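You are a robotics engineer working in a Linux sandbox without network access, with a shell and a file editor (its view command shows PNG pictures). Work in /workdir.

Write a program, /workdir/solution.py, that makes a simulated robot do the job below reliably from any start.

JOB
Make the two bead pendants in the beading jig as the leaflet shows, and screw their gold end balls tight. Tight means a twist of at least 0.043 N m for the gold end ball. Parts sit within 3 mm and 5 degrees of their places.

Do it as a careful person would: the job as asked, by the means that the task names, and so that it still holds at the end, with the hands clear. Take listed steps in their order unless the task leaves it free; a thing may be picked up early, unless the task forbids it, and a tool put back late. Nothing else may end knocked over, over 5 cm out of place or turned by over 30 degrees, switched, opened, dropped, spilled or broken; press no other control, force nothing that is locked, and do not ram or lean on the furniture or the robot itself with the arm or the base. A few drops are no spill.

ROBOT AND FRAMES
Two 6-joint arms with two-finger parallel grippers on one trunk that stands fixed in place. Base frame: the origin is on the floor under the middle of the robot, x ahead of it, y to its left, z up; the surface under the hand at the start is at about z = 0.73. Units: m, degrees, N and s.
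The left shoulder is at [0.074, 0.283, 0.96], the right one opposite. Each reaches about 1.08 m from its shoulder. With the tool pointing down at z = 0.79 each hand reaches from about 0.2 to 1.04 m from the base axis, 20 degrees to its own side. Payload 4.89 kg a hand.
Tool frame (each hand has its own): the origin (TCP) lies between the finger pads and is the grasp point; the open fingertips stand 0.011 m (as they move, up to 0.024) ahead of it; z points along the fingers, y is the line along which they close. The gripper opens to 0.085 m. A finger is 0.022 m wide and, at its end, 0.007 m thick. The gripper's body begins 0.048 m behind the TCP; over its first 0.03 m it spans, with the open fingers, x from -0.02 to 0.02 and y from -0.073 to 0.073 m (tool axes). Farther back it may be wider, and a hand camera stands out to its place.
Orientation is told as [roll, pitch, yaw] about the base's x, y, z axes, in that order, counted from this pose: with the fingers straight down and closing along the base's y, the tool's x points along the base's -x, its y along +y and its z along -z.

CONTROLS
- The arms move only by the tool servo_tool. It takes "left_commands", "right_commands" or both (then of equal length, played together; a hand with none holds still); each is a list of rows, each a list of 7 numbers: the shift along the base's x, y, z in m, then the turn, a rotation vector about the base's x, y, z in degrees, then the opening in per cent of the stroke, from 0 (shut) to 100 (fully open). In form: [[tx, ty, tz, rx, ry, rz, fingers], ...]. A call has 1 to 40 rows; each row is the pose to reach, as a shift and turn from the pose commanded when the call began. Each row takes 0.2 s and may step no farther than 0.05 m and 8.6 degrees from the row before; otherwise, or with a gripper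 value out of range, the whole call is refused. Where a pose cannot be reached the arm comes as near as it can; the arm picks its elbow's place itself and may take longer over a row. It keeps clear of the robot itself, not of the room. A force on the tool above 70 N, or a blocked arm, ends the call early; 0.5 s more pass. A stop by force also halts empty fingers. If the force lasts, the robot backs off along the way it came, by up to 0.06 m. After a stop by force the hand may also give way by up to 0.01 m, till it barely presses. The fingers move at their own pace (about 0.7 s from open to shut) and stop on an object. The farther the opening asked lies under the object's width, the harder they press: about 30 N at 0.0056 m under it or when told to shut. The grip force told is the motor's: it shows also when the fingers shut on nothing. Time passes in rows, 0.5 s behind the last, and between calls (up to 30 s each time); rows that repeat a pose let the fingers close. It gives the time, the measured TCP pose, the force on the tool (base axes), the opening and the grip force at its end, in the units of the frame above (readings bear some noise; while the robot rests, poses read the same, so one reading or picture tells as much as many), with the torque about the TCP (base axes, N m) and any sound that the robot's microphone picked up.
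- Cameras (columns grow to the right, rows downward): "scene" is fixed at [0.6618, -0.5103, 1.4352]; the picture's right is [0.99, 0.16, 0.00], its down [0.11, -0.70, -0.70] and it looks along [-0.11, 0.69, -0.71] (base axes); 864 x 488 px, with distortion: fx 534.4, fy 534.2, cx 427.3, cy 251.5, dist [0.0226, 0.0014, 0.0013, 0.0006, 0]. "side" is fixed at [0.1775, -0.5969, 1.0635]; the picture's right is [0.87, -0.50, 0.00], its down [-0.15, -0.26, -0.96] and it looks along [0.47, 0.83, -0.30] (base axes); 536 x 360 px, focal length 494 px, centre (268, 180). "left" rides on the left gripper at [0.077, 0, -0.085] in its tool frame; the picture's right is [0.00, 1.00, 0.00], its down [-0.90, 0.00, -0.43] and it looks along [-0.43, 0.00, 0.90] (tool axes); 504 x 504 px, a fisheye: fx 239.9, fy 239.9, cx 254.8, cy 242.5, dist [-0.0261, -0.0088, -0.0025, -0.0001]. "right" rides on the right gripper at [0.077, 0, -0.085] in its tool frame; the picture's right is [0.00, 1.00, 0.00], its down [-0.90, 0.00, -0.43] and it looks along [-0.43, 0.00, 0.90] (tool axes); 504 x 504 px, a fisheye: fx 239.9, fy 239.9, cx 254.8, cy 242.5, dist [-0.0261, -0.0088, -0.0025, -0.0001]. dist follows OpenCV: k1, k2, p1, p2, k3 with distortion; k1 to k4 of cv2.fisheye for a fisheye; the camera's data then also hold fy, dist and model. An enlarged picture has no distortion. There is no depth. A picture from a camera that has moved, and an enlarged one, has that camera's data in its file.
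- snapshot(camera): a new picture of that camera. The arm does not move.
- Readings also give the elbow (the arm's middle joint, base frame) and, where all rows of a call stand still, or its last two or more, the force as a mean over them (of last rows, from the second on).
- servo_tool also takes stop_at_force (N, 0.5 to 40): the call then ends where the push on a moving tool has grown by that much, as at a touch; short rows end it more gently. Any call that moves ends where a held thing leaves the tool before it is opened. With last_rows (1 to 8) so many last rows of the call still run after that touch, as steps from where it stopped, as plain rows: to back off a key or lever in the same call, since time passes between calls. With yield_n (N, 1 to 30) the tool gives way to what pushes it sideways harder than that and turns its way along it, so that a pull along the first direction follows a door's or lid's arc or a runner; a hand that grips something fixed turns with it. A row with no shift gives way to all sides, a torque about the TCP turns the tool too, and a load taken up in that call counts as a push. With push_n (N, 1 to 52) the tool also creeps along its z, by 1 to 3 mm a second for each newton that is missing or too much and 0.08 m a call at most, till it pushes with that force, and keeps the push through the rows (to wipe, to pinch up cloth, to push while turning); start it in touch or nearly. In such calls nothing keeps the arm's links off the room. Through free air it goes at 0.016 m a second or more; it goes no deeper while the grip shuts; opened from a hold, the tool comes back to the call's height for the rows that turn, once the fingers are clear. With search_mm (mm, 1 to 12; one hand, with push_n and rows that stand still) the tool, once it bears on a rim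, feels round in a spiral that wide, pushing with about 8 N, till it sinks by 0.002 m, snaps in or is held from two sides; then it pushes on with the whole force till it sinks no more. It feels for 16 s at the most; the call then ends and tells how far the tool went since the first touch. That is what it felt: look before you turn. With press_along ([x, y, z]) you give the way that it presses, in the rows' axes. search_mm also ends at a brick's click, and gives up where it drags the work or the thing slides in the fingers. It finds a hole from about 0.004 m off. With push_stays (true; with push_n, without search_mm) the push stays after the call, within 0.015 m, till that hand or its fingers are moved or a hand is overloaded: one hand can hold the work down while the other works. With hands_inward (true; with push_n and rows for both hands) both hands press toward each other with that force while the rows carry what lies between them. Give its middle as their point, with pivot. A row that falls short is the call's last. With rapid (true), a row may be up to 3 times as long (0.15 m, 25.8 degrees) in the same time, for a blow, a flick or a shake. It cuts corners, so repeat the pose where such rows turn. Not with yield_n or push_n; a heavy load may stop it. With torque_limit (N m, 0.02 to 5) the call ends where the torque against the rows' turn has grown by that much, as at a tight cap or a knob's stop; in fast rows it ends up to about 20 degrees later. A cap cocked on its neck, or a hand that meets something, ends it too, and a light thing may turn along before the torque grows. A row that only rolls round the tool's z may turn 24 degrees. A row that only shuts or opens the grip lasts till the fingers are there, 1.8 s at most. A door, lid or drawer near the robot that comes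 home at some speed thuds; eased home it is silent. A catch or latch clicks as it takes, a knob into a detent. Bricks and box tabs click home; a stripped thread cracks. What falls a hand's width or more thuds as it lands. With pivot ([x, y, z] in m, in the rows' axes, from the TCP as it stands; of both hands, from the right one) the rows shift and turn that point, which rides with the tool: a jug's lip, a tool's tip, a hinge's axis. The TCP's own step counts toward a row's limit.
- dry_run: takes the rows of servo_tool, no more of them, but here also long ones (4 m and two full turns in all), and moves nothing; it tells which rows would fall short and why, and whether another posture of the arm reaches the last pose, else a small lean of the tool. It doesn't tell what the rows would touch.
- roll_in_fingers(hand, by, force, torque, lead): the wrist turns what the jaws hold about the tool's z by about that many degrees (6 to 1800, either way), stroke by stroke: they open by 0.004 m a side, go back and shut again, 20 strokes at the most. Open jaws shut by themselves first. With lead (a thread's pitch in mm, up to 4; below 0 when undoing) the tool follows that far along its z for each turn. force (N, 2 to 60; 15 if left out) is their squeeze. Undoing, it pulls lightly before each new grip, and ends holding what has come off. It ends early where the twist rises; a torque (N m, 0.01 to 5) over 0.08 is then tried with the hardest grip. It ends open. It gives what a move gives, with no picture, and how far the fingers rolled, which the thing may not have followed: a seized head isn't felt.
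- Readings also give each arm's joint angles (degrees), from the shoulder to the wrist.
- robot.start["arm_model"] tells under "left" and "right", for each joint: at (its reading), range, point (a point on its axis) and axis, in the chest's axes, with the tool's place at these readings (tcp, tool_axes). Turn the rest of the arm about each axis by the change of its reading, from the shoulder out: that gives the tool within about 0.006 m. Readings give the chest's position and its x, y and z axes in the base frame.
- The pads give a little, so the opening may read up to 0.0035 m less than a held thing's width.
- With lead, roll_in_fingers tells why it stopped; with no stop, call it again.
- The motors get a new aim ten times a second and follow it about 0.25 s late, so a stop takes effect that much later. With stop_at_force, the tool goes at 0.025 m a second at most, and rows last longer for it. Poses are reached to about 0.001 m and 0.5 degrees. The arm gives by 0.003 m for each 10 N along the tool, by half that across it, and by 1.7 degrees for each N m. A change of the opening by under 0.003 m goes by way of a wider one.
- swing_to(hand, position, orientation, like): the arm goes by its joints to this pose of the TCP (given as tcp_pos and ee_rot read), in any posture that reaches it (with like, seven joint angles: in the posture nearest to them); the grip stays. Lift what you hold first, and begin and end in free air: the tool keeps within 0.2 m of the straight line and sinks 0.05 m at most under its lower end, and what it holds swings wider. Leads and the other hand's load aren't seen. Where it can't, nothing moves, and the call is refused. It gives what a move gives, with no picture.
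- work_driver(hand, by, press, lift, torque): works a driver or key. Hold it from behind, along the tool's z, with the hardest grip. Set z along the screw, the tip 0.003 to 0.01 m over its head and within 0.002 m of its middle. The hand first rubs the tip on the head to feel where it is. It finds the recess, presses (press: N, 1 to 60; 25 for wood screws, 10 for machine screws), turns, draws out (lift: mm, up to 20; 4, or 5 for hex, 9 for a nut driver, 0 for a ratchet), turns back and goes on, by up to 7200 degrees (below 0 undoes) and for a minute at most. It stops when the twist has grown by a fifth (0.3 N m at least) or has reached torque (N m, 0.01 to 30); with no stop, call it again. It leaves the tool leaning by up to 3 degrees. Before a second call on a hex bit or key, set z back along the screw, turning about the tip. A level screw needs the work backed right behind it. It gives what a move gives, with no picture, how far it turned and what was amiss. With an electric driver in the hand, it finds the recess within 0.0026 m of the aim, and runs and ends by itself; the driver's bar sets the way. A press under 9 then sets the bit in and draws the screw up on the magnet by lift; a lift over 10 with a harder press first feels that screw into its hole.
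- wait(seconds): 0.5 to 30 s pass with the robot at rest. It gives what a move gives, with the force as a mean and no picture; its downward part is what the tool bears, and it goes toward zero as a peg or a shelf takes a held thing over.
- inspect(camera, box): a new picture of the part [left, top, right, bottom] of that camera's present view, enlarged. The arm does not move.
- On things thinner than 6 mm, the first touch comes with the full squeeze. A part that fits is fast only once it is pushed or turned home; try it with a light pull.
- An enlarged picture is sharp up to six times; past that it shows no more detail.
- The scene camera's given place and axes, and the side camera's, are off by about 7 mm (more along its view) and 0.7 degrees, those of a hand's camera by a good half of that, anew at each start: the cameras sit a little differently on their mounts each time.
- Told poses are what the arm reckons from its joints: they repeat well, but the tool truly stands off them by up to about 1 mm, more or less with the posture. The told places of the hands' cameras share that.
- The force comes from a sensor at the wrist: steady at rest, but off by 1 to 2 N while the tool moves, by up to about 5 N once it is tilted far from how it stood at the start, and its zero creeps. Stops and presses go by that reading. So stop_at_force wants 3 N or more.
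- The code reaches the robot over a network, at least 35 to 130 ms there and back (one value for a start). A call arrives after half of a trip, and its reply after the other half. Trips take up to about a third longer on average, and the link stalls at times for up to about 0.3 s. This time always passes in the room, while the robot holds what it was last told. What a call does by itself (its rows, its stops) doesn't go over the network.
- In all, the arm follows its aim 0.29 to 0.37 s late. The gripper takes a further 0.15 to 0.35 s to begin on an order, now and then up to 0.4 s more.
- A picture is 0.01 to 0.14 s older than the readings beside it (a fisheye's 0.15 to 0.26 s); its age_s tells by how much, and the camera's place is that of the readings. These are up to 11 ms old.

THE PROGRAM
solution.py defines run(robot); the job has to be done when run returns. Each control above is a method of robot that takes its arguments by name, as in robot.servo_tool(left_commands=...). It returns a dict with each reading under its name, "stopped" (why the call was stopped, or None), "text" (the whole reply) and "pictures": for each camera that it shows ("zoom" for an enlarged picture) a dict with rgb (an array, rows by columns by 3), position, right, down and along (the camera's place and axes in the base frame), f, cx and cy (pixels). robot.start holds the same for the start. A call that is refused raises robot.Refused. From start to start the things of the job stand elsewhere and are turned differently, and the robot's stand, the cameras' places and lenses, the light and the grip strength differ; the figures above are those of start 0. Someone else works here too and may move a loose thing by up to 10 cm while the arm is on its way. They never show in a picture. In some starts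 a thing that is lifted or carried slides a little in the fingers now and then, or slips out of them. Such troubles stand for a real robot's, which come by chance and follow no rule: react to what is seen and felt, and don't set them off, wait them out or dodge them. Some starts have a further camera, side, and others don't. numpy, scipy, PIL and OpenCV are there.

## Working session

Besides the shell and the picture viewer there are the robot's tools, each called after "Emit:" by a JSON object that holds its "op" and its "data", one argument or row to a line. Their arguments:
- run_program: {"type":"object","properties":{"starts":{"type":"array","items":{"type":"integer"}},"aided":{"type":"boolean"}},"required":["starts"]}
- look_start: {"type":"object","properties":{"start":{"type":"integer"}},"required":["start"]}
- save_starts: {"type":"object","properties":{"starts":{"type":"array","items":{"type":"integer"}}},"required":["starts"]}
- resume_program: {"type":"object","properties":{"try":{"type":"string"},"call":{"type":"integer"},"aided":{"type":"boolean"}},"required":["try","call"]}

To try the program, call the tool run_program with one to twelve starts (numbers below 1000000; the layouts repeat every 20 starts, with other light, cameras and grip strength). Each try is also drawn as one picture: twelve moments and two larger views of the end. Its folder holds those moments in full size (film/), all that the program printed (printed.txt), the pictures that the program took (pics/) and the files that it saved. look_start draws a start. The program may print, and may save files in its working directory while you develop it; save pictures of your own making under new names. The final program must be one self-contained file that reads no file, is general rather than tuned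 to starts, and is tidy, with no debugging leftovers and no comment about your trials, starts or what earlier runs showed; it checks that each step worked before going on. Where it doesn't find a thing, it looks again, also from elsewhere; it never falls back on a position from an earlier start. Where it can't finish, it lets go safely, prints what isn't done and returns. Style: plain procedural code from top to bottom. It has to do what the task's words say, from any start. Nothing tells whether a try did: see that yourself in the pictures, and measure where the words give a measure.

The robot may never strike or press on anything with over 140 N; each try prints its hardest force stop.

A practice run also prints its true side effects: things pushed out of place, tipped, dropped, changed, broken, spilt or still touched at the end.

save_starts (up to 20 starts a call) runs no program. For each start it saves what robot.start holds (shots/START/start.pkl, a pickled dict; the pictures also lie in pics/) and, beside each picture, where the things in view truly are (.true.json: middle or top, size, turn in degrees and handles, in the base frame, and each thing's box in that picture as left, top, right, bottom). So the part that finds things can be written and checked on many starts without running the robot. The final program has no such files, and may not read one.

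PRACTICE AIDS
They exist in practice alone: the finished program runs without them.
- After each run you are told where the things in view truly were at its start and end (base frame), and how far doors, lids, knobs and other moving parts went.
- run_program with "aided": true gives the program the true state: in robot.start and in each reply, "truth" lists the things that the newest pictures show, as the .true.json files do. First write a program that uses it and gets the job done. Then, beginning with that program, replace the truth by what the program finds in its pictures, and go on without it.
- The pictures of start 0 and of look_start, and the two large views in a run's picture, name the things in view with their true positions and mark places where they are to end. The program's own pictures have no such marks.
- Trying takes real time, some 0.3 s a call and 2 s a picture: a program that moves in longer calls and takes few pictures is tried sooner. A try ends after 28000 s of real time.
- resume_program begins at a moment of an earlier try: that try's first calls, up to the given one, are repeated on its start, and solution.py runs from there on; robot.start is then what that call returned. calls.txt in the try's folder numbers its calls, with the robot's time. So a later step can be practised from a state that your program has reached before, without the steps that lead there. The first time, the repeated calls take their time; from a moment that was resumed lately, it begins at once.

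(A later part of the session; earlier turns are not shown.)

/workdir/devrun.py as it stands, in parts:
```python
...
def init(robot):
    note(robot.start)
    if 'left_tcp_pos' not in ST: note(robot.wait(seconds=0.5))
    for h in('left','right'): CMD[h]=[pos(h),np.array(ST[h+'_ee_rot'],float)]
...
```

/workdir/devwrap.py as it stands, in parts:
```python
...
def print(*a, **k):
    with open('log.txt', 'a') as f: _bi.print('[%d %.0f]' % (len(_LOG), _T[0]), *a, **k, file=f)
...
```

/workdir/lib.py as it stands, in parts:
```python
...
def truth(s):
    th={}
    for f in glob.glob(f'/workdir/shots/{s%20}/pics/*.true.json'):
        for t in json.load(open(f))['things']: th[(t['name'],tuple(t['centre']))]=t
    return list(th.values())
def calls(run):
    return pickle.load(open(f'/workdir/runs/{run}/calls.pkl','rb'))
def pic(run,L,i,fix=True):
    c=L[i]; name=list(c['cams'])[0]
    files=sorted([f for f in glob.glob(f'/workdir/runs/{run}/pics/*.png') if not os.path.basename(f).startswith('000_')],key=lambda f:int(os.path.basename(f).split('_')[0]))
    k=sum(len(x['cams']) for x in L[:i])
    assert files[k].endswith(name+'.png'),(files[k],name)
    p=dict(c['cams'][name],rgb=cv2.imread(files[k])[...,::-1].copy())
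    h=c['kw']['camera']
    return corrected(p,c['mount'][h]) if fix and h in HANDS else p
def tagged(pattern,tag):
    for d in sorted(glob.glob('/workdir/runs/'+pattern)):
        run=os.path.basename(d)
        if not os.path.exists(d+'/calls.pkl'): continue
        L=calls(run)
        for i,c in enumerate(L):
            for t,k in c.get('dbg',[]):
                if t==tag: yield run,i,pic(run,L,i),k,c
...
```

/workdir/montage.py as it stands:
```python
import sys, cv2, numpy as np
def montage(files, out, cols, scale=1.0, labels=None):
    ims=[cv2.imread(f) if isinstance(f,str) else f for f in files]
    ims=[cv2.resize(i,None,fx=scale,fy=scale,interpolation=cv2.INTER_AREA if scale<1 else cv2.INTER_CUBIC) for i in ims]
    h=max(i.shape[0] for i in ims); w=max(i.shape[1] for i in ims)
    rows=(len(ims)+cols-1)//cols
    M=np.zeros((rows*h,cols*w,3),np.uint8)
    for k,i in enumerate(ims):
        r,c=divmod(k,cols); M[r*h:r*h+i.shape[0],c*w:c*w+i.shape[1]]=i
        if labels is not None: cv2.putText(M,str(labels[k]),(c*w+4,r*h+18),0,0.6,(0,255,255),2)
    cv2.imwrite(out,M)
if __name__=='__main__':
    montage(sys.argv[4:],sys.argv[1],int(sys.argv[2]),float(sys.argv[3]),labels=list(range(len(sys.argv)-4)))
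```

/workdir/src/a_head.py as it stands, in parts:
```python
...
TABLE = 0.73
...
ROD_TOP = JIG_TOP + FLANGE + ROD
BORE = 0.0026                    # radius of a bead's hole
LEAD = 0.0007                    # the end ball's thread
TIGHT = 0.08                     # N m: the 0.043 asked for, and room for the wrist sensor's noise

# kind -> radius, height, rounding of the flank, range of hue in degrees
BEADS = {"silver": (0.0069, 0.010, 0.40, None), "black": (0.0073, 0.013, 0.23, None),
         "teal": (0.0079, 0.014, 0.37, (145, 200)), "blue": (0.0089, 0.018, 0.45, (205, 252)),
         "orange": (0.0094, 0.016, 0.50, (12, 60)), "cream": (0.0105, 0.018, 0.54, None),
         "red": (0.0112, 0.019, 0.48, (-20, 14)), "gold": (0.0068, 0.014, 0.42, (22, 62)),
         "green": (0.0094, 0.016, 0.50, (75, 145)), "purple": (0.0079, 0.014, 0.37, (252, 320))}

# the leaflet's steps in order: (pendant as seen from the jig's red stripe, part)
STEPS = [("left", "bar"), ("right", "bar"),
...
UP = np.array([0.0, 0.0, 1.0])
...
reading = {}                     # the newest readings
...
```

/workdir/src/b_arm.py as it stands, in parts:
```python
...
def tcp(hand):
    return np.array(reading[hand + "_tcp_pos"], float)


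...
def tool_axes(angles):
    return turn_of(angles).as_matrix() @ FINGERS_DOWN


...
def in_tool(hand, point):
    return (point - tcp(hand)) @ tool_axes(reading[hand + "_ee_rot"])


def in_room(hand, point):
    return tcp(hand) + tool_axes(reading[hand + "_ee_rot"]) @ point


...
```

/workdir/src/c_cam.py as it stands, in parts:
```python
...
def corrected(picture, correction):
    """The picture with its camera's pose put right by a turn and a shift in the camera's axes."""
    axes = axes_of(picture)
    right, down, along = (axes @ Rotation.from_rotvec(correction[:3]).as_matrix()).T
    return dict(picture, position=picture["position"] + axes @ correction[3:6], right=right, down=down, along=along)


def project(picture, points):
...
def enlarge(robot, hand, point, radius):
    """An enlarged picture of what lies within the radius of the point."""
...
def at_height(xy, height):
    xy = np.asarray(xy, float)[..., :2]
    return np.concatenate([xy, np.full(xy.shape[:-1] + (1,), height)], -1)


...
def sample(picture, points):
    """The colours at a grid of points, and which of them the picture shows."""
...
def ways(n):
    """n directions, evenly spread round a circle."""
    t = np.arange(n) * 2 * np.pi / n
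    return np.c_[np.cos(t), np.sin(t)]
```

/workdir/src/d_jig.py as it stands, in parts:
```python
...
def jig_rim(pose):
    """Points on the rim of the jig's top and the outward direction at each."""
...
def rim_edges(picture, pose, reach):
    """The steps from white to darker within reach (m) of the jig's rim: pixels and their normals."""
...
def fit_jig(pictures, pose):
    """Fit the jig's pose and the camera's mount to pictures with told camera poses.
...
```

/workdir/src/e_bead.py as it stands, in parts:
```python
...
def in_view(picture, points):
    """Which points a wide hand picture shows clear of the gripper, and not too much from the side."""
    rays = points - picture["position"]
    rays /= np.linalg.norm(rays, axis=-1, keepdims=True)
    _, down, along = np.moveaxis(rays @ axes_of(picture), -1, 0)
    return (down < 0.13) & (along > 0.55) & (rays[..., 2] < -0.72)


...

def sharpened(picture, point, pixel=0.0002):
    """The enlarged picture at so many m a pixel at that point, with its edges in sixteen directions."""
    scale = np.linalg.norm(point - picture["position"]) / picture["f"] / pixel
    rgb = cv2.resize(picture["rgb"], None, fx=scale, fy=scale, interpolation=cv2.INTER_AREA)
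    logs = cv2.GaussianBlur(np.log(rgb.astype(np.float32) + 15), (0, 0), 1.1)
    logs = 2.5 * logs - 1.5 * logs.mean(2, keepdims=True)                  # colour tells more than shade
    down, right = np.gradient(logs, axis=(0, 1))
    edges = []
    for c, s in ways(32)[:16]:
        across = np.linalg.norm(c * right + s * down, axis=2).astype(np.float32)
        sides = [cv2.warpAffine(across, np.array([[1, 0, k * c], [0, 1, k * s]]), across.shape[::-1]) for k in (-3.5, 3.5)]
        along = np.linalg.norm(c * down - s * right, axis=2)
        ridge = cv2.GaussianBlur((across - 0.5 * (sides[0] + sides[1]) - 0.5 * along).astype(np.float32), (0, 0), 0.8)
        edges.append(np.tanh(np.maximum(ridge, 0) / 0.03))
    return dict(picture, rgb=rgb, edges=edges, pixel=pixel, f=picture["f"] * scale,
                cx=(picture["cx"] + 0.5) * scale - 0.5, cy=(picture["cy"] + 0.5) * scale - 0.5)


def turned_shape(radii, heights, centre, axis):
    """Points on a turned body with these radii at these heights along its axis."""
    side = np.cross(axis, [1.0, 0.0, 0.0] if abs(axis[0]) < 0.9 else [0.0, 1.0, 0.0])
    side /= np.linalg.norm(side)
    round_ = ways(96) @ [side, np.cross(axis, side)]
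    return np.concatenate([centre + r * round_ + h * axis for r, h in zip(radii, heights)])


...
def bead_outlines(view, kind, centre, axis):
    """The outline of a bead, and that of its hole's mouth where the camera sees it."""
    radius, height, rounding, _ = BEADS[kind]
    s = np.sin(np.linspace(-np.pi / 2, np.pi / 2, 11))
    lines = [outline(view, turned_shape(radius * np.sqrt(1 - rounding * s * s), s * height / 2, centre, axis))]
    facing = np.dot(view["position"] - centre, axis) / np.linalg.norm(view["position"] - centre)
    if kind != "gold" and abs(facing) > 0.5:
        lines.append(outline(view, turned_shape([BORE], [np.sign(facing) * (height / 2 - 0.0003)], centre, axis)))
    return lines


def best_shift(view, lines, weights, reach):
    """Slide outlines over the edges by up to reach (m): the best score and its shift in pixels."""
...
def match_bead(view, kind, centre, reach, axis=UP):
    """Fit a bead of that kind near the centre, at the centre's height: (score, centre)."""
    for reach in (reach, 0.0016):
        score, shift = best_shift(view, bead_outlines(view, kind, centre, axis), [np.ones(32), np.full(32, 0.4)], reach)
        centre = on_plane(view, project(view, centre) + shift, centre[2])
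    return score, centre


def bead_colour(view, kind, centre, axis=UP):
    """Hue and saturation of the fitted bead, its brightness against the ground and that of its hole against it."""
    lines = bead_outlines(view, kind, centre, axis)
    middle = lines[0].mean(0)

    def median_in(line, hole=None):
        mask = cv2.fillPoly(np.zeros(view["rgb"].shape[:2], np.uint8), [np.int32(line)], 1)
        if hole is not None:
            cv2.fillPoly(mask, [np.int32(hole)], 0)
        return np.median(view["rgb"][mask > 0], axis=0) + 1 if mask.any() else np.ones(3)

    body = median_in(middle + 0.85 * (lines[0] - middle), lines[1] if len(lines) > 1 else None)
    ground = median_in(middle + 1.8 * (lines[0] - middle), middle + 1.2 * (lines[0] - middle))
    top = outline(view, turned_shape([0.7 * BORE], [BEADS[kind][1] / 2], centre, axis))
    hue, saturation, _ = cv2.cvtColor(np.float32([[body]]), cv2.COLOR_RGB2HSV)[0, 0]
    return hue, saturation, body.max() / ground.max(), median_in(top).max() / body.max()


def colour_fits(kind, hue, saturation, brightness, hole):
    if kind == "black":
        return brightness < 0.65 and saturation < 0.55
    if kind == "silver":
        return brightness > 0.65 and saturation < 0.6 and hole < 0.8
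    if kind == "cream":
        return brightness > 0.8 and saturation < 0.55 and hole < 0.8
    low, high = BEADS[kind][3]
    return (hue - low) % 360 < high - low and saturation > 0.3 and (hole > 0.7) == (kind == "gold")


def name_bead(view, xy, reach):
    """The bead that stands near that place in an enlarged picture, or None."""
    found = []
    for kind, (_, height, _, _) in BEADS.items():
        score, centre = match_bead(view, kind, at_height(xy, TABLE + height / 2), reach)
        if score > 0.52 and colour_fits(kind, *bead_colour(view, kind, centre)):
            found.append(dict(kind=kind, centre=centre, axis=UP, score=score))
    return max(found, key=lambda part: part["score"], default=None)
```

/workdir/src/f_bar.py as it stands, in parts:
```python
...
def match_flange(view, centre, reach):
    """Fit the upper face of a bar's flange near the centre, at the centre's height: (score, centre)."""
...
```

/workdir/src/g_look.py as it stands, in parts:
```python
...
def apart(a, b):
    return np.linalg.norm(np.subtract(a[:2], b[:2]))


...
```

View /workdir/runs/012_start22/pics/031_zoom.png

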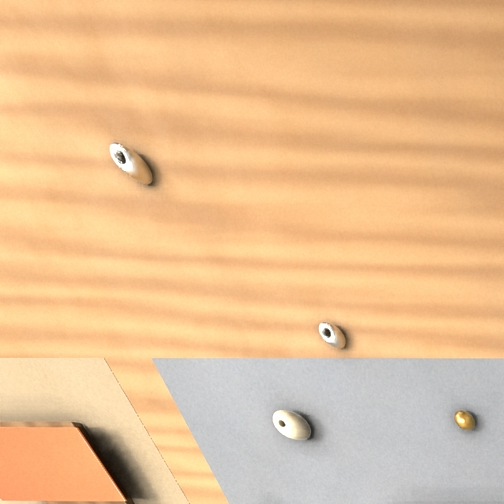

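```bash
cd /workdir && python3 - <<'E'
import re
def sub(f,a,b):
    s=open(f).read(); assert a in s,(f,a); open(f,'w').write(s.replace(a,b))
s=open('src/e_bead.py').read()
a=s.index('def sharpened'); b=s.index('def turned_shape')
s=s[:a]+'''def edge_view(picture, point, radius):
    """The enlarged picture redrawn as if aimed at the point, with its edges in sixteen directions."""
    along = point - picture["position"]
    distance = np.linalg.norm(along)
    down = np.cross(along, picture["right"]) / np.linalg.norm(np.cross(along, picture["right"]))
    pixel = max(0.0002, distance / 1100, radius / 240)
    half = int(radius / pixel)
    view = dict(position=picture["position"], right=np.cross(down, along / distance), down=down, along=along / distance,
                f=distance / pixel, cx=half, cy=half, pixel=pixel)
    rows, columns = np.mgrid[-half:half + 1, -half:half + 1] * pixel
    points = point + rows[..., None] * view["down"] + columns[..., None] * view["right"]
    smooth = cv2.GaussianBlur(picture["rgb"].astype(np.float32), (0, 0), 0.35 * picture["f"] / view["f"] + 0.2)
    view["rgb"] = sample(dict(picture, rgb=smooth), points)[0]
    logs = cv2.GaussianBlur(np.log(view["rgb"] + 15), (0, 0), 1.1)
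    logs = 2.5 * logs - 1.5 * logs.mean(2, keepdims=True)                  # colour tells more than shade
    down, right = np.gradient(logs, axis=(0, 1))
    view["edges"] = []
    for c, s in ways(32)[:16].astype(np.float32):
        across = np.linalg.norm(c * right + s * down, axis=2)
        sides = [cv2.warpAffine(across, np.float32([[1, 0, k * c], [0, 1, k * s]]), across.shape) for k in (-3.5, 3.5)]
        ridge = across - 0.5 * (sides[0] + sides[1] + np.linalg.norm(c * down - s * right, axis=2))
        view["edges"].append(np.tanh(np.maximum(cv2.GaussianBlur(ridge, (0, 0), 0.8), 0) / 0.03))
    return view


def look_at(robot, hand, point, radius):
    return edge_view(enlarge(robot, hand, point, radius), point, radius)


'''+s[b:]
open('src/e_bead.py','w').write(s)
for f in ('f_bar','g_look','h_pick','i_place'):
    s=open(f'src/{f}.py').read()
    s=re.sub(r'sharpened\(enlarge\((robot, hand, \w+, [\d.]+)\), \w+(, [\d.]+)?\)',r'look_at(\1)',s)
    assert 'sharpened' not in s
    open(f'src/{f}.py','w').write(s)
sub('src/e_bead.py','(along > 0.55)','(along > 0.62)')
E
cat > ev1.py <<'E'
from lib import *
import sys
rows=[]
for run,i,p,k,c in tagged(sys.argv[1],'bead'):
    xy=np.array(k['xy'][:2]); point=at_height(xy,TABLE+0.008)
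    v=edge_view(p,point,0.036)
    T=[t for t in c['reply']['truth'] if t['name'][-4:] in('bead','ball') and t['centre'][2]<0.745]+[t for t in truth(int(run.split('start')[1])) if t['name'][:3] in('gre','pur')]
    t=min(T,key=lambda t:apart(t['centre'],xy),default=None); true=t['name'].split()[0] if t and apart(t['centre'],xy)<0.019 else None
    fits={}
    for kind in BEADS:
        s,cc=match_bead(v,kind,at_height(xy,TABLE+BEADS[kind][1]/2),0.016)
        fits[kind]=(s,cc,bead_colour(v,kind,cc))
    rows.append(dict(run=run,i=i,true=true,t=t,fits=fits,h=p['position'][2]-TABLE,img=cv2.resize(v['rgb'],(160,160),interpolation=cv2.INTER_AREA).astype(np.uint8)))
pickle.dump(rows,open('tmp/ev1.pkl','wb'))
E
cat > ev2.py <<'E'
from lib import *
rows=pickle.load(open('tmp/ev1.pkl','rb'))
np.set_printoptions(precision=2)
for kind in BEADS:
    for lo,hi in((0.28,1),(0,0.28)):
        v=np.array([np.r_[r['fits'][kind][0],apart(r['fits'][kind][1],r['t']['centre'])*1000,r['fits'][kind][2]] for r in rows if r['true']==kind and lo<r['h']<hi])
        if len(v): print(kind[:6],'far ' if lo else 'near',len(v),v.min(0),np.median(v,0)[:2],v.max(0))
ims=[];lab=[]
for r in rows:
    ok=sorted([(f[0],k) for k,f in r['fits'].items() if colour_fits(k,*f[2])],reverse=True)
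    got=ok[0] if ok else (0,None)
    if (r['true'] and (got[1]!=r['true'] or got[0]<0.55)) or (not r['true'] and got[0]>0.42):
        ims.append(r['img'][...,::-1].copy()); lab.append(f"{str(r['true'])[:3]}>{str(got[1])[:3]} {got[0]:.2f}")
print(len(rows),len(ims))
montage(ims[:72],'tmp/m1.png',12,1,lab)
E
time python3 ev1.py '012_*'; python3 ev2.py
```

```text
silver far  11 [ 0.6   0.4  34.36  0.04  1.07  0.24] [0.77 0.74] [ 0.8   1.35 69.88  0.23  1.61  0.53]
silver near 66 [ 0.72  0.2  35.04  0.02  1.37  0.13] [0.82 0.79] [ 0.89  1.75 71.79  0.24  1.71  0.46]
black far  15 [ 0.42  0.44 27.67  0.04  0.36  0.18] [0.55 0.95] [ 0.67  1.83 63.14  0.22  0.49  0.69]
black near 8 [ 0.44  0.26 30.58  0.09  0.41  0.07] [0.45 0.41] [ 0.67  1.07 34.9   0.13  0.46  0.67]
teal far  10 [  0.49   0.21 162.61   0.45   0.55   0.31] [0.72 0.81] [  0.87   2.54 177.43   0.6    1.04   0.51]
teal near 4 [  0.74   0.32 169.56   0.52   0.67   0.27] [0.77 0.53] [  0.81   0.78 173.45   0.56   0.99   0.4 ]
blue far  5 [  0.7    0.36 228.07   0.58   0.94   0.27] [0.79 0.9 ] [  0.88   1.36 229.84   0.63   1.21   0.41]
blue near 2 [  0.86   0.38 229.5    0.53   0.88   0.24] [0.88 0.43] [  0.9    0.47 229.82   0.6    1.19   0.29]
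orange far  6 [ 0.83  0.42 22.33  0.72  1.22  0.32] [0.9  1.21] [ 0.91  1.76 31.03  0.82  1.79  0.47]
orange near 2 [ 0.89  0.81 22.29  0.8   1.39  0.27] [0.91 0.87] [ 0.92  0.93 22.86  0.83  1.76  0.32]
cream far  6 [ 0.82  0.26 42.14  0.    1.26  0.33] [0.93 0.68] [ 0.94  1.73 62.95  0.27  1.89  0.48]
cream near 2 [ 0.86  0.81 38.44  0.28  1.53  0.27] [0.88 0.84] [ 0.9   0.87 39.17  0.29  1.94  0.31]
red far  5 [0.75 0.19 1.32 0.69 1.07 0.27] [0.82 0.99] [0.87 1.47 3.26 0.76 1.68 0.33]
red near 4 [0.87 0.06 2.17 0.69 0.87 0.26] [0.88 0.23] [0.89 0.37 4.08 0.72 1.08 0.27]
gold far  13 [ 0.76  0.43 34.97  0.57  0.86  0.99] [0.92 1.07] [ 0.97  2.7  43.38  0.67  1.46  2.31]
green far  5 [  0.71   0.53 102.62   0.55   1.08   0.37] [0.74 0.71] [  0.79   1.15 112.79   0.59   1.14   0.45]
purple far  5 [  0.69   0.42 266.78   0.51   0.97   0.36] [0.71 0.96] [  0.72   2.03 284.49   0.56   1.08   0.4 ]
417 33
real	0m40.154s
user	0m39.990s
sys	0m0.934s
```

View /workdir/tmp/m1.png

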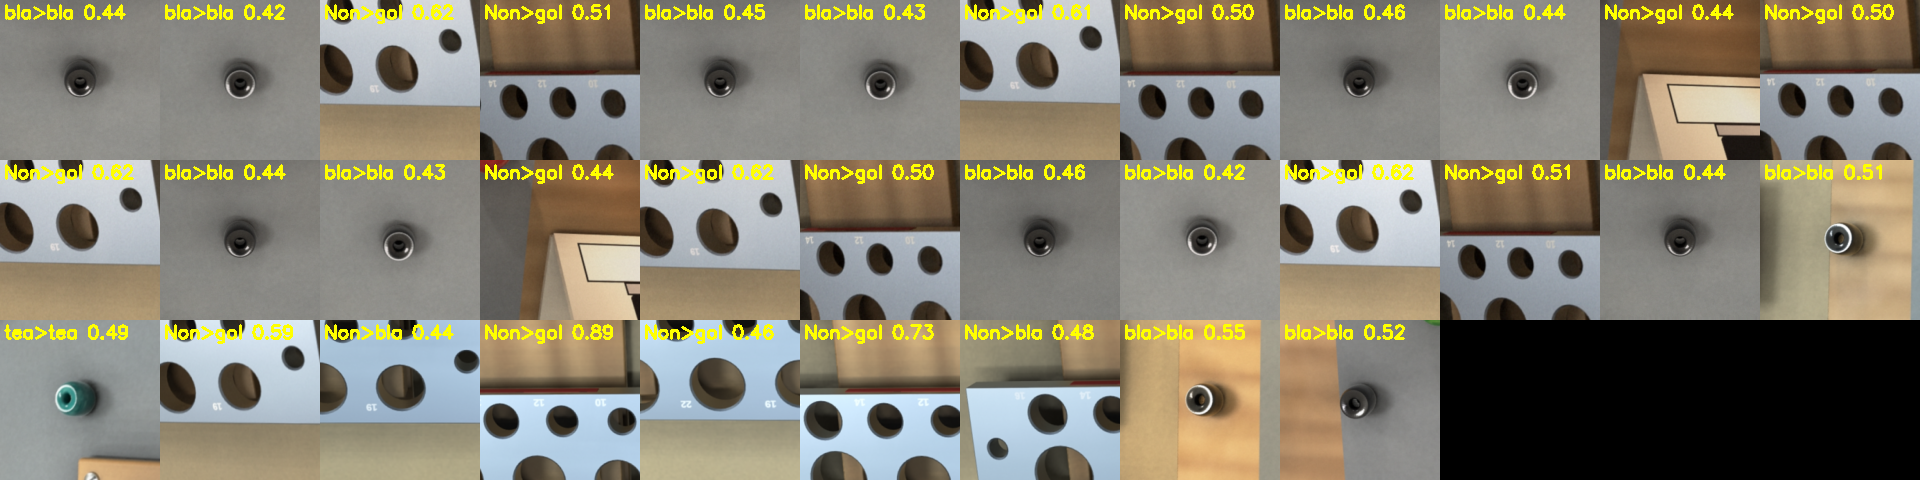

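```bash
cd /workdir && cat > t.py <<'E'
from lib import *
import lib
rows=pickle.load(open('tmp/ev1.pkl','rb'))
Ls={}
V={}
def add(kind,p,c):
    V.setdefault(kind,[]).append((edge_view(p,c,0.02),c))
seen=set()
for r in rows:
    key=(r['run'],r['true'],round(r['h'],2))
    if r['true'] and key not in seen:
        seen.add(key); L=Ls.setdefault(r['run'],calls(r['run'])); add(r['true'],pic(r['run'],L,r['i']),r['fits'][r['true']][1])
for run,i,p,k,c in tagged('010_*','hover'):
    kind=k['t']['name'].split()[0]; add(kind,p,at_height(k['t']['centre'],TABLE+BEADS[kind][1]/2))
for kind,vs in V.items():
    R,H,k,h=BEADS[kind]; res=[]
    for dR in np.arange(-2,5)*0.0001:
        for kk in np.arange(0.1,0.66,0.05):
            BEADS[kind]=(R+dR,H,kk,h)
            sc=[best_shift(v,bead_outlines(v,kind,c,UP)[:1],[np.ones(32)],0.002)[0] for v,c in vs]
            res.append((round(np.mean(sc),3),round(min(sc),2),round((R+dR)*1000,2),round(kk,2)))
    res.sort(reverse=True); BEADS[kind]=(res[0][2]/1000,H,res[0][3],h)
    hs=[]
    for b in np.arange(0.0020,0.0036,0.0002):
        lib.BORE=b
        hs.append(np.mean([best_shift(v,bead_outlines(v,kind,c,UP)[-1:],[np.ones(32)],0.002)[0] for v,c in vs]))
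    lib.BORE=0.0026
    print(kind,len(vs),[tuple(map(float,x)) for x in res[:2]],np.round(hs,2))
ims=[]
for v,c in V['black']:
    s,c=match_bead(v,'black',c,0.002); b=cv2.resize(np.clip(255*(v['rgb']/255)**0.6,0,255).astype(np.uint8)[...,::-1],None,fx=2,fy=2,interpolation=cv2.INTER_CUBIC)
    for l in bead_outlines(v,'black',c,UP):
        for u in l: cv2.circle(b,tuple(np.round(2*u+0.5).astype(int)),1,(0,255,0),-1)
    h=b.shape[0]//2; ims.append(b[h-120:h+120,h-120:h+120])
montage(ims,'tmp/m1.png',7,1)
E
python3 t.py
```

```text
gold 17 [(0.949, 0.91, 6.7, 0.4), (0.946, 0.88, 6.6, 0.4)] [0.95 0.95 0.95 0.95 0.95 0.95 0.95 0.95]
purple 5 [(0.747, 0.74, 7.7, 0.25), (0.746, 0.73, 7.7, 0.3)] [0.55 0.74 0.82 0.76 0.59 0.55 0.5  0.41]
orange 13 [(0.922, 0.82, 9.3, 0.5), (0.917, 0.82, 9.4, 0.55)] [0.67 0.8  0.91 0.9  0.75 0.6  0.56 0.54]
teal 19 [(0.837, 0.6, 7.7, 0.35), (0.827, 0.57, 7.8, 0.4)] [0.67 0.79 0.87 0.79 0.64 0.52 0.44 0.4 ]
red 13 [(0.844, 0.7, 11.1, 0.5), (0.843, 0.68, 11.0, 0.45)] [0.63 0.79 0.92 0.91 0.77 0.55 0.48 0.53]
blue 13 [(0.866, 0.68, 8.8, 0.45), (0.86, 0.74, 8.7, 0.45)] [0.68 0.82 0.92 0.88 0.7  0.5  0.51 0.54]
green 5 [(0.94, 0.9, 9.2, 0.65), (0.938, 0.9, 9.2, 0.6)] [0.83 0.75 0.58 0.55 0.53 0.53 0.47 0.46]
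black 14 [(0.728, 0.48, 7.1, 0.25), (0.716, 0.5, 7.2, 0.3)] [0.55 0.57 0.72 0.82 0.79 0.6  0.47 0.47]
silver 28 [(0.776, 0.65, 6.8, 0.3), (0.765, 0.59, 6.9, 0.3)] [0.57 0.73 0.94 0.95 0.8  0.64 0.6  0.54]
cream 13 [(0.936, 0.84, 10.5, 0.55), (0.932, 0.83, 10.6, 0.6)] [0.89 0.95 0.92 0.75 0.57 0.44 0.37 0.34]
```

View /workdir/tmp/m1.png

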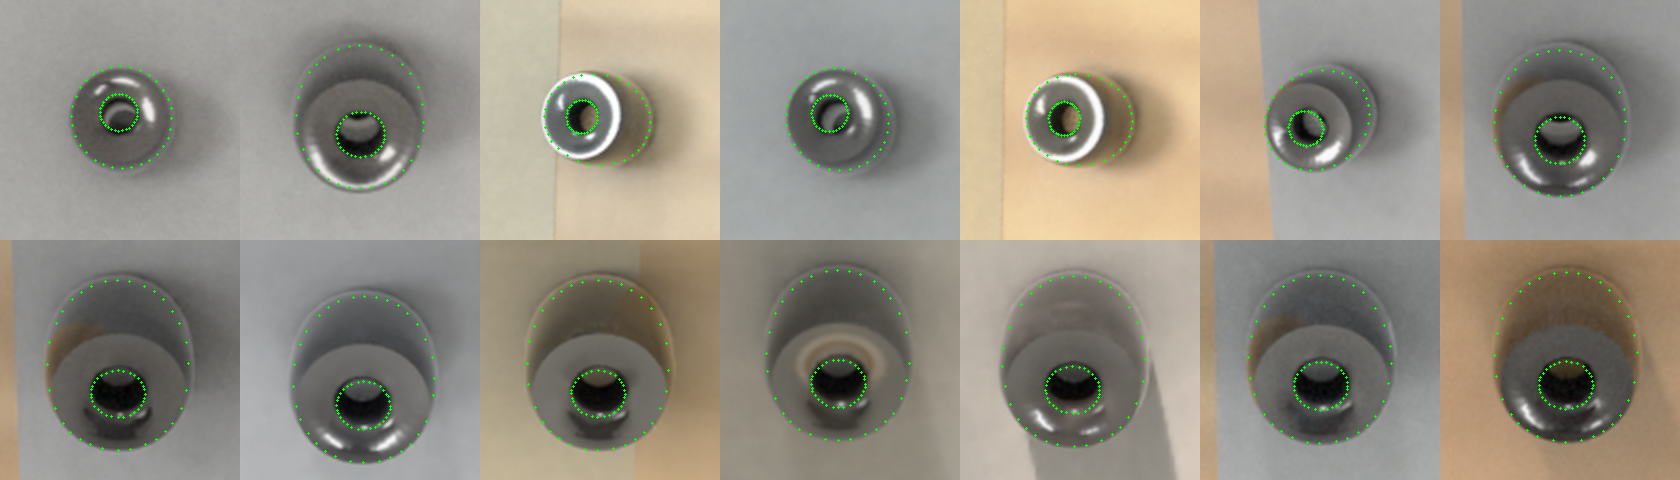

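```bash
cd /workdir && python3 - <<'E'
def sub(f,a,b):
    s=open(f).read(); assert a in s,(f,a); open(f,'w').write(s.replace(a,b))
s=open('src/a_head.py').read()
a=s.index('# kind -> radius'); b=s.index("# the leaflet's steps")
s=s[:a]+'''# kind -> radius, height, rounding of the flank, radius of the hole, range of hue in degrees
BEADS = {"silver": (0.0068, 0.010, 0.30, 0.0025, None),
         "black": (0.0071, 0.013, 0.25, 0.00265, None),
         "cream": (0.0105, 0.018, 0.55, 0.00225, None),
         "teal": (0.0077, 0.014, 0.35, 0.0024, (145, 200)),
         "blue": (0.0088, 0.018, 0.45, 0.00245, (205, 252)),
         "orange": (0.0093, 0.016, 0.50, 0.0025, (12, 60)),
         "red": (0.0111, 0.019, 0.48, 0.0025, (-20, 14)),
         "gold": (0.0067, 0.014, 0.40, 0.0020, (22, 62)),
         "green": (0.0092, 0.016, 0.62, 0.0020, (75, 145)),
         "purple": (0.0077, 0.014, 0.27, 0.0024, (252, 320))}

'''+s[b:]
s=s.replace("BORE = 0.0026                    # radius of a bead's hole\n","")
open('src/a_head.py','w').write(s)
f='src/e_bead.py'
sub(f,'radius, height, rounding, _ = BEADS[kind]','radius, height, rounding, bore, _ = BEADS[kind]')
sub(f,'turned_shape([BORE],','turned_shape([bore],')
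sub(f,'turned_shape([0.7 * BORE],','turned_shape([0.0018],')
sub(f,'abs(facing) > 0.5','abs(facing) > 0.25')
sub(f,'np.full(32, 0.4)','np.full(32, 0.7)')
sub(f,'BEADS[kind][3]','BEADS[kind][4]')
sub(f,'''    return (hue - low) % 360 < high - low and saturation > 0.3 and (hole > 0.7) == (kind == "gold")''','''    shut = hole > 0.7 and brightness > 0.6 if kind == "gold" else hole < 0.75
    return (hue - low) % 360 < high - low and saturation > 0.3 and shut''')
sub(f,'''    for kind, (_, height, _, _) in BEADS.items():
        score, centre = match_bead(view, kind, at_height(xy, TABLE + height / 2), reach)''','''    for kind in BEADS:
        score, centre = match_bead(view, kind, at_height(xy, TABLE + BEADS[kind][1] / 2), reach)''')
E
python3 ev1.py '012_*'; python3 ev2.py; cat > ev3.py <<'E'
from lib import *
import sys
ims=[];lab=[];R={}
for run,i,p,k,c in tagged(sys.argv[1],'held'):
    kind=k['kind']
    if kind=='bar': continue
    reading.update(c['reading']); h=c['kw']['camera']; point=in_room(h,k['seat']); v=edge_view(p,point,0.022)
    line=tool_axes(reading[h+'_ee_rot'])[:,1]
    ax=lambda l:Rotation.from_rotvec(l*line,degrees=True).apply(UP)
    fits=[(*match_bead(v,kind,point,0.006,ax(l)),l) for l in range(-40,41,5)]
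    s,cc,l=max(fits,key=lambda f:f[0]-0.002*abs(f[2]))
    R.setdefault((kind,tcp(h)[2]>0.8),[]).append((round(s,2),l,round(fits[8][0],2)))
    if tcp(h)[2]>0.8 and len(R[(kind,True)])<=(8 if kind=='silver' else 1):
        b=cv2.resize(np.clip(255*(v['rgb']/255)**0.7,0,255).astype(np.uint8)[...,::-1],None,fx=2,fy=2,interpolation=cv2.INTER_CUBIC)
        for ln in bead_outlines(v,kind,cc,ax(l)):
            for u in ln: cv2.circle(b,tuple(np.round(2*u+0.5).astype(int)),1,(0,255,0),-1)
        hh=b.shape[0]//2; ims.append(b[hh-140:hh+140,hh-140:hh+140]); lab.append(f'{kind} {l} {s:.2f}')
for k,v in R.items(): print(k,v[:14])
montage(ims,'tmp/m2.png',7,1,lab)
E
python3 ev3.py '012_*'
```

```text
silver far  11 [ 0.68  0.4  34.01  0.05  1.08  0.24] [0.78 0.74] [ 0.85  1.35 69.66  0.23  1.62  0.53]
silver near 66 [ 0.77  0.2  34.9   0.03  1.37  0.14] [0.86 0.8 ] [ 0.92  1.79 73.13  0.24  1.71  0.48]
black far  15 [ 0.51  0.39 29.08  0.02  0.36  0.13] [0.61 0.69] [ 0.68  1.83 76.94  0.21  0.47  0.68]
black near 8 [ 0.51  0.38 31.01  0.09  0.41  0.07] [0.53 0.65] [ 0.62  1.07 34.57  0.12  0.46  0.71]
cream far  6 [ 0.88  0.25 42.14  0.    1.25  0.32] [0.95 0.85] [ 0.96  1.73 62.63  0.27  1.89  0.46]
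cream near 2 [ 0.86  0.81 38.64  0.28  1.51  0.27] [0.9 0.9] [ 0.95  0.99 39.01  0.29  1.93  0.29]
teal far  10 [  0.54   0.21 162.8    0.47   0.61   0.3 ] [0.75 0.71] [  0.9    2.54 177.17   0.6    1.04   0.48]
teal near 4 [  0.72   0.45 169.09   0.52   0.67   0.27] [0.77 0.47] [  0.86   0.78 173.47   0.57   0.99   0.4 ]
blue far  5 [  0.73   0.12 228.14   0.58   0.94   0.26] [0.84 0.9 ] [  0.93   1.36 230.25   0.63   1.21   0.41]
blue near 2 [  0.9    0.38 229.28   0.53   0.88   0.24] [0.9  0.43] [  0.9    0.47 229.73   0.6    1.19   0.29]
orange far  6 [ 0.85  0.42 22.29  0.72  1.23  0.31] [0.91 1.28] [ 0.93  1.76 31.03  0.82  1.78  0.46]
orange near 2 [ 0.89  0.81 22.31  0.8   1.39  0.27] [0.92 0.87] [ 0.94  0.93 22.85  0.83  1.77  0.32]
red far  5 [0.78 0.02 1.37 0.69 1.07 0.27] [0.86 0.99] [0.9  1.39 3.27 0.76 1.69 0.33]
red near 4 [0.88 0.06 2.14 0.69 0.87 0.26] [0.9  0.23] [0.93 0.37 3.94 0.72 1.08 0.27]
gold far  13 [ 0.76  0.43 35.32  0.57  0.87  0.99] [0.93 1.07] [ 0.96  2.7  43.28  0.67  1.47  2.3 ]
green far  5 [  0.7    0.6  102.74   0.55   1.07   0.37] [0.73 0.78] [  0.75   1.63 112.94   0.59   1.13   0.42]
purple far  5 [  0.74   0.69 266.82   0.51   0.97   0.36] [0.76 0.82] [  0.78   2.03 284.33   0.56   1.08   0.39]
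417 17
('silver', np.False_) [(0.59, 0, 0.59), (0.57, 0, 0.57), (0.55, 0, 0.55), (0.62, 0, 0.62), (0.61, 0, 0.61), (0.63, 0, 0.63), (0.64, 0, 0.64), (0.61, 0, 0.61), (0.58, 0, 0.58), (0.7, 40, 0.61), (0.63, 0, 0.63), (0.64, -5, 0.63), (0.63, -5, 0.61), (0.64, -5, 0.62)]
('silver', np.True_) [(0.48, 15, 0.43), (0.48, 15, 0.43), (0.46, 20, 0.41), (0.51, -25, 0.42), (0.52, 20, 0.45), (0.52, -25, 0.42), (0.52, 20, 0.43), (0.47, -25, 0.4), (0.48, -25, 0.42), (0.52, 15, 0.47), (0.61, 40, 0.47), (0.54, 20, 0.47), (0.55, 20, 0.49), (0.55, 15, 0.48)]
('black', np.False_) [(0.56, 0, 0.56)]
('black', np.True_) [(0.67, 0, 0.67)]
('teal', np.False_) [(0.71, 0, 0.71), (0.67, 0, 0.67)]
('teal', np.True_) [(0.65, -5, 0.57), (0.66, -5, 0.59)]
('orange', np.False_) [(0.69, 0, 0.69)]
('orange', np.True_) [(0.67, -10, 0.6)]
('cream', np.False_) [(0.6, 0, 0.6)]
('cream', np.True_) [(0.66, 0, 0.66)]
('red', np.False_) [(0.64, 0, 0.64), (0.64, 0, 0.64)]
('red', np.True_) [(0.59, 0, 0.59), (0.59, 0, 0.59)]
('blue', np.False_) [(0.63, 0, 0.63)]
('blue', np.True_) [(0.61, 0, 0.61)]
```

View /workdir/tmp/m2.png

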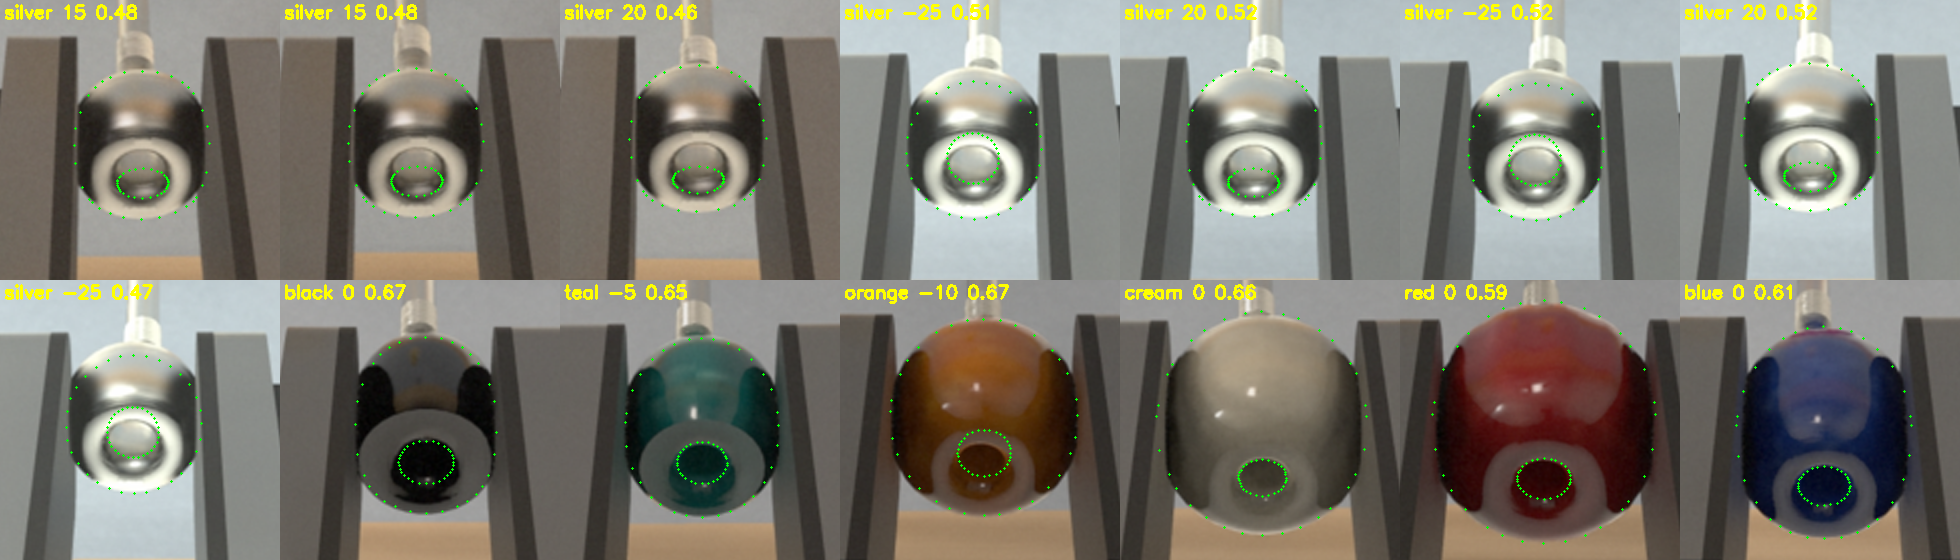

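```bash
cd /workdir && cat > t.py <<'E'
from lib import *
import lib
for run in ['012_start20','012_start21','012_start23','012_start24','012_start25']:
    L=calls(run)
    idx=[i for i,c in enumerate(L) if c['name']=='inspect'][:5]
    P=[pic(run,L,i,fix=False) for i in idx]
    J=np.array([0.638,0.196 if run[-1]=='5' else 0.096,0])
    pose,m,e=fit_jig(P,J)
    print(run,pose,np.degrees(m[:3]),m[3:]*1000,e, 'f',[round(p['f']) for p in P])
    # per-view jig pose with the mount fixed
    for p,i in zip(P,idx):
        q=corrected(p,m); uv,n=rim_edges(q,pose,0.0008)
        f=least_squares(lambda x:np.sum((project(q,jig_rim(x[:3])[0]+x[3]*UP)-uv)*n,1),np.r_[pose,0],loss='soft_l1',f_scale=0.4,x_scale=[1e-3,1e-3,.1,1e-3])
        print('    ',L[i]['reading']['left_ee_rot'],(f.x-np.r_[pose,0])*[1000,1000,1,1000],np.median(np.abs(f.fun)).round(2))
    ys={}
    for r,i,p,k,c in tagged(run,'held'):
        reading.update(c['reading']); h='left'; pt=in_room(h,k['seat']); v=edge_view(p,pt,0.022)
        cc=(match_flange(v,pt,0.008) if k['kind']=='bar' else match_bead(v,k['kind'],pt,0.004))[1]
        ys.setdefault(k['kind']=='bar',[]).append(in_tool(h,cc)[1]*1000)
    print('   in-hand y bar',np.mean(ys[True]).round(2),'beads',np.mean(ys[False]).round(2))
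    E=[(k['part']['centre']-min((t['centre'] for t in c['reply']['truth']),key=lambda x:apart(x,k['part']['centre'])))[:2]*1000 for c in L for t,k in c.get('dbg',[]) if t=='bead' and k['part'] and c['kw']['camera']=='left' and c['reading']['left_tcp_pos'][2]>0.9]
    print('   far error',np.median(E,0))
E
python3 t.py
```

```text
012_start20 [0.6372 0.0966 0.1046] [-0.1138 -0.1486 -0.2854] [-3.7153 -1.1312 -3.6488] 0.19164005930952466 f [812, 606, 643, 643, 603]
     [0.0, 0.0, 0.1] [ 0.0471 -0.0654 -0.0148 -0.2947] 0.11
     [-0.2, 0.2, -69.9] [-0.0036 -0.0469  0.0305  0.1975] 0.06
     [0.1, 0.1, -0.3] [-0.0189  0.0485  0.0063  0.0563] 0.07
     [0.0, 0.1, 0.1] [-0.1428  0.1378 -0.0036  0.1058] 0.04
     [0.1, 0.0, 69.7] [ 0.1304 -0.026  -0.0208  0.1674] 0.14
   in-hand y bar 0.0 beads -0.3
   far error [-0.5303 -0.0975]
012_start21 [ 0.6375  0.0958 -0.0939] [ 0.1519 -0.184   0.0779] [ 2.7348  2.6032 -7.1037] 0.2021537382829196 f [818, 606, 642, 642, 601]
     [0.0, 0.1, 0.0] [-0.0481 -0.035   0.0291  0.3842] 0.07
     [-0.1, -0.1, -69.9] [ 0.1362 -0.0404 -0.052   0.0422] 0.28
     [0.2, 0.0, -0.2] [-0.1607 -0.0502  0.0306  0.1995] 0.08
     [-0.1, -0.1, -0.2] [-0.1014  0.0331  0.0032 -0.0705] 0.02
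     [-0.2, -0.2, 70.0] [ 0.1639 -0.0304  0.0448  0.3584] 0.18
   in-hand y bar -0.48 beads -0.5
   far error [-0.9606 -0.1299]
012_start23 [0.6381 0.0959 0.1224] [0.4028 0.2782 0.1518] [-3.1922  0.4954  0.1952] 0.22815628914814037 f [811, 602, 641, 642, 606]
     [0.0, 0.0, 0.0] [-0.0169 -0.0368  0.0046  0.1863] 0.08
     [-0.1, 0.1, -70.0] [ 0.0546  0.0161  0.0047 -0.0963] 0.16
     [0.0, 0.1, -0.1] [-0.1573 -0.0194  0.0044  0.2911] 0.08
     [0.0, 0.1, -0.1] [ 0.1286 -0.1219 -0.0268 -0.3606] 0.09
     [0.3, 0.1, 69.8] [-0.008   0.0477  0.0358 -0.2021] 0.15
   in-hand y bar -0.65 beads -0.71
   far error [ 0.4543 -0.2957]
012_start24 [ 0.6378  0.0974 -0.285 ] [ 0.1614 -0.6244 -0.0076] [ 1.5841  5.6873 -6.5041] 0.3029388476308903 f [811, 602, 643, 642, 602]
     [0.0, 0.0, 0.0] [-0.0488  0.0923  0.0159  0.2727] 0.09
     [0.3, -0.1, -70.0] [ 0.037  -0.0208 -0.0491  0.1399] 0.12
     [0.2, 0.0, -0.3] [ 0.0776 -0.0908  0.024  -0.3674] 0.08
     [-0.3, 0.1, 0.1] [-0.2292  0.1451  0.0346  0.5371] 0.1
     [-0.1, 0.1, 70.1] [ 0.1343  0.0489 -0.0835 -0.3478] 0.17
   in-hand y bar 1.5 beads 1.38
   far error [-0.6996  0.6111]
012_start25 [ 0.6379  0.1966 -0.1826] [ 0.2418 -0.2599  0.1993] [-0.6899 -0.3072  3.2033] 0.06672244225387369 f [809, 601, 642, 638, 603]
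     [0.0, 0.0, -0.1] [-0.0342  0.0196  0.0015  0.3171] 0.06
     [-0.2, 0.0, -69.7] [-0.0048  0.0147 -0.0278 -0.1271] 0.07
     [0.1, 0.0, -0.1] [ 0.055   0.0749  0.0049 -0.1353] 0.02
     [0.1, 0.0, -0.1] [ 0.0972 -0.1469  0.0198 -0.1272] 0.07
     [0.1, 0.1, 70.1] [-0.0143  0.0213  0.008  -0.2536] 0.16
   in-hand y bar 0.65 beads 0.54
   far error [-0.2184  0.1968]
```

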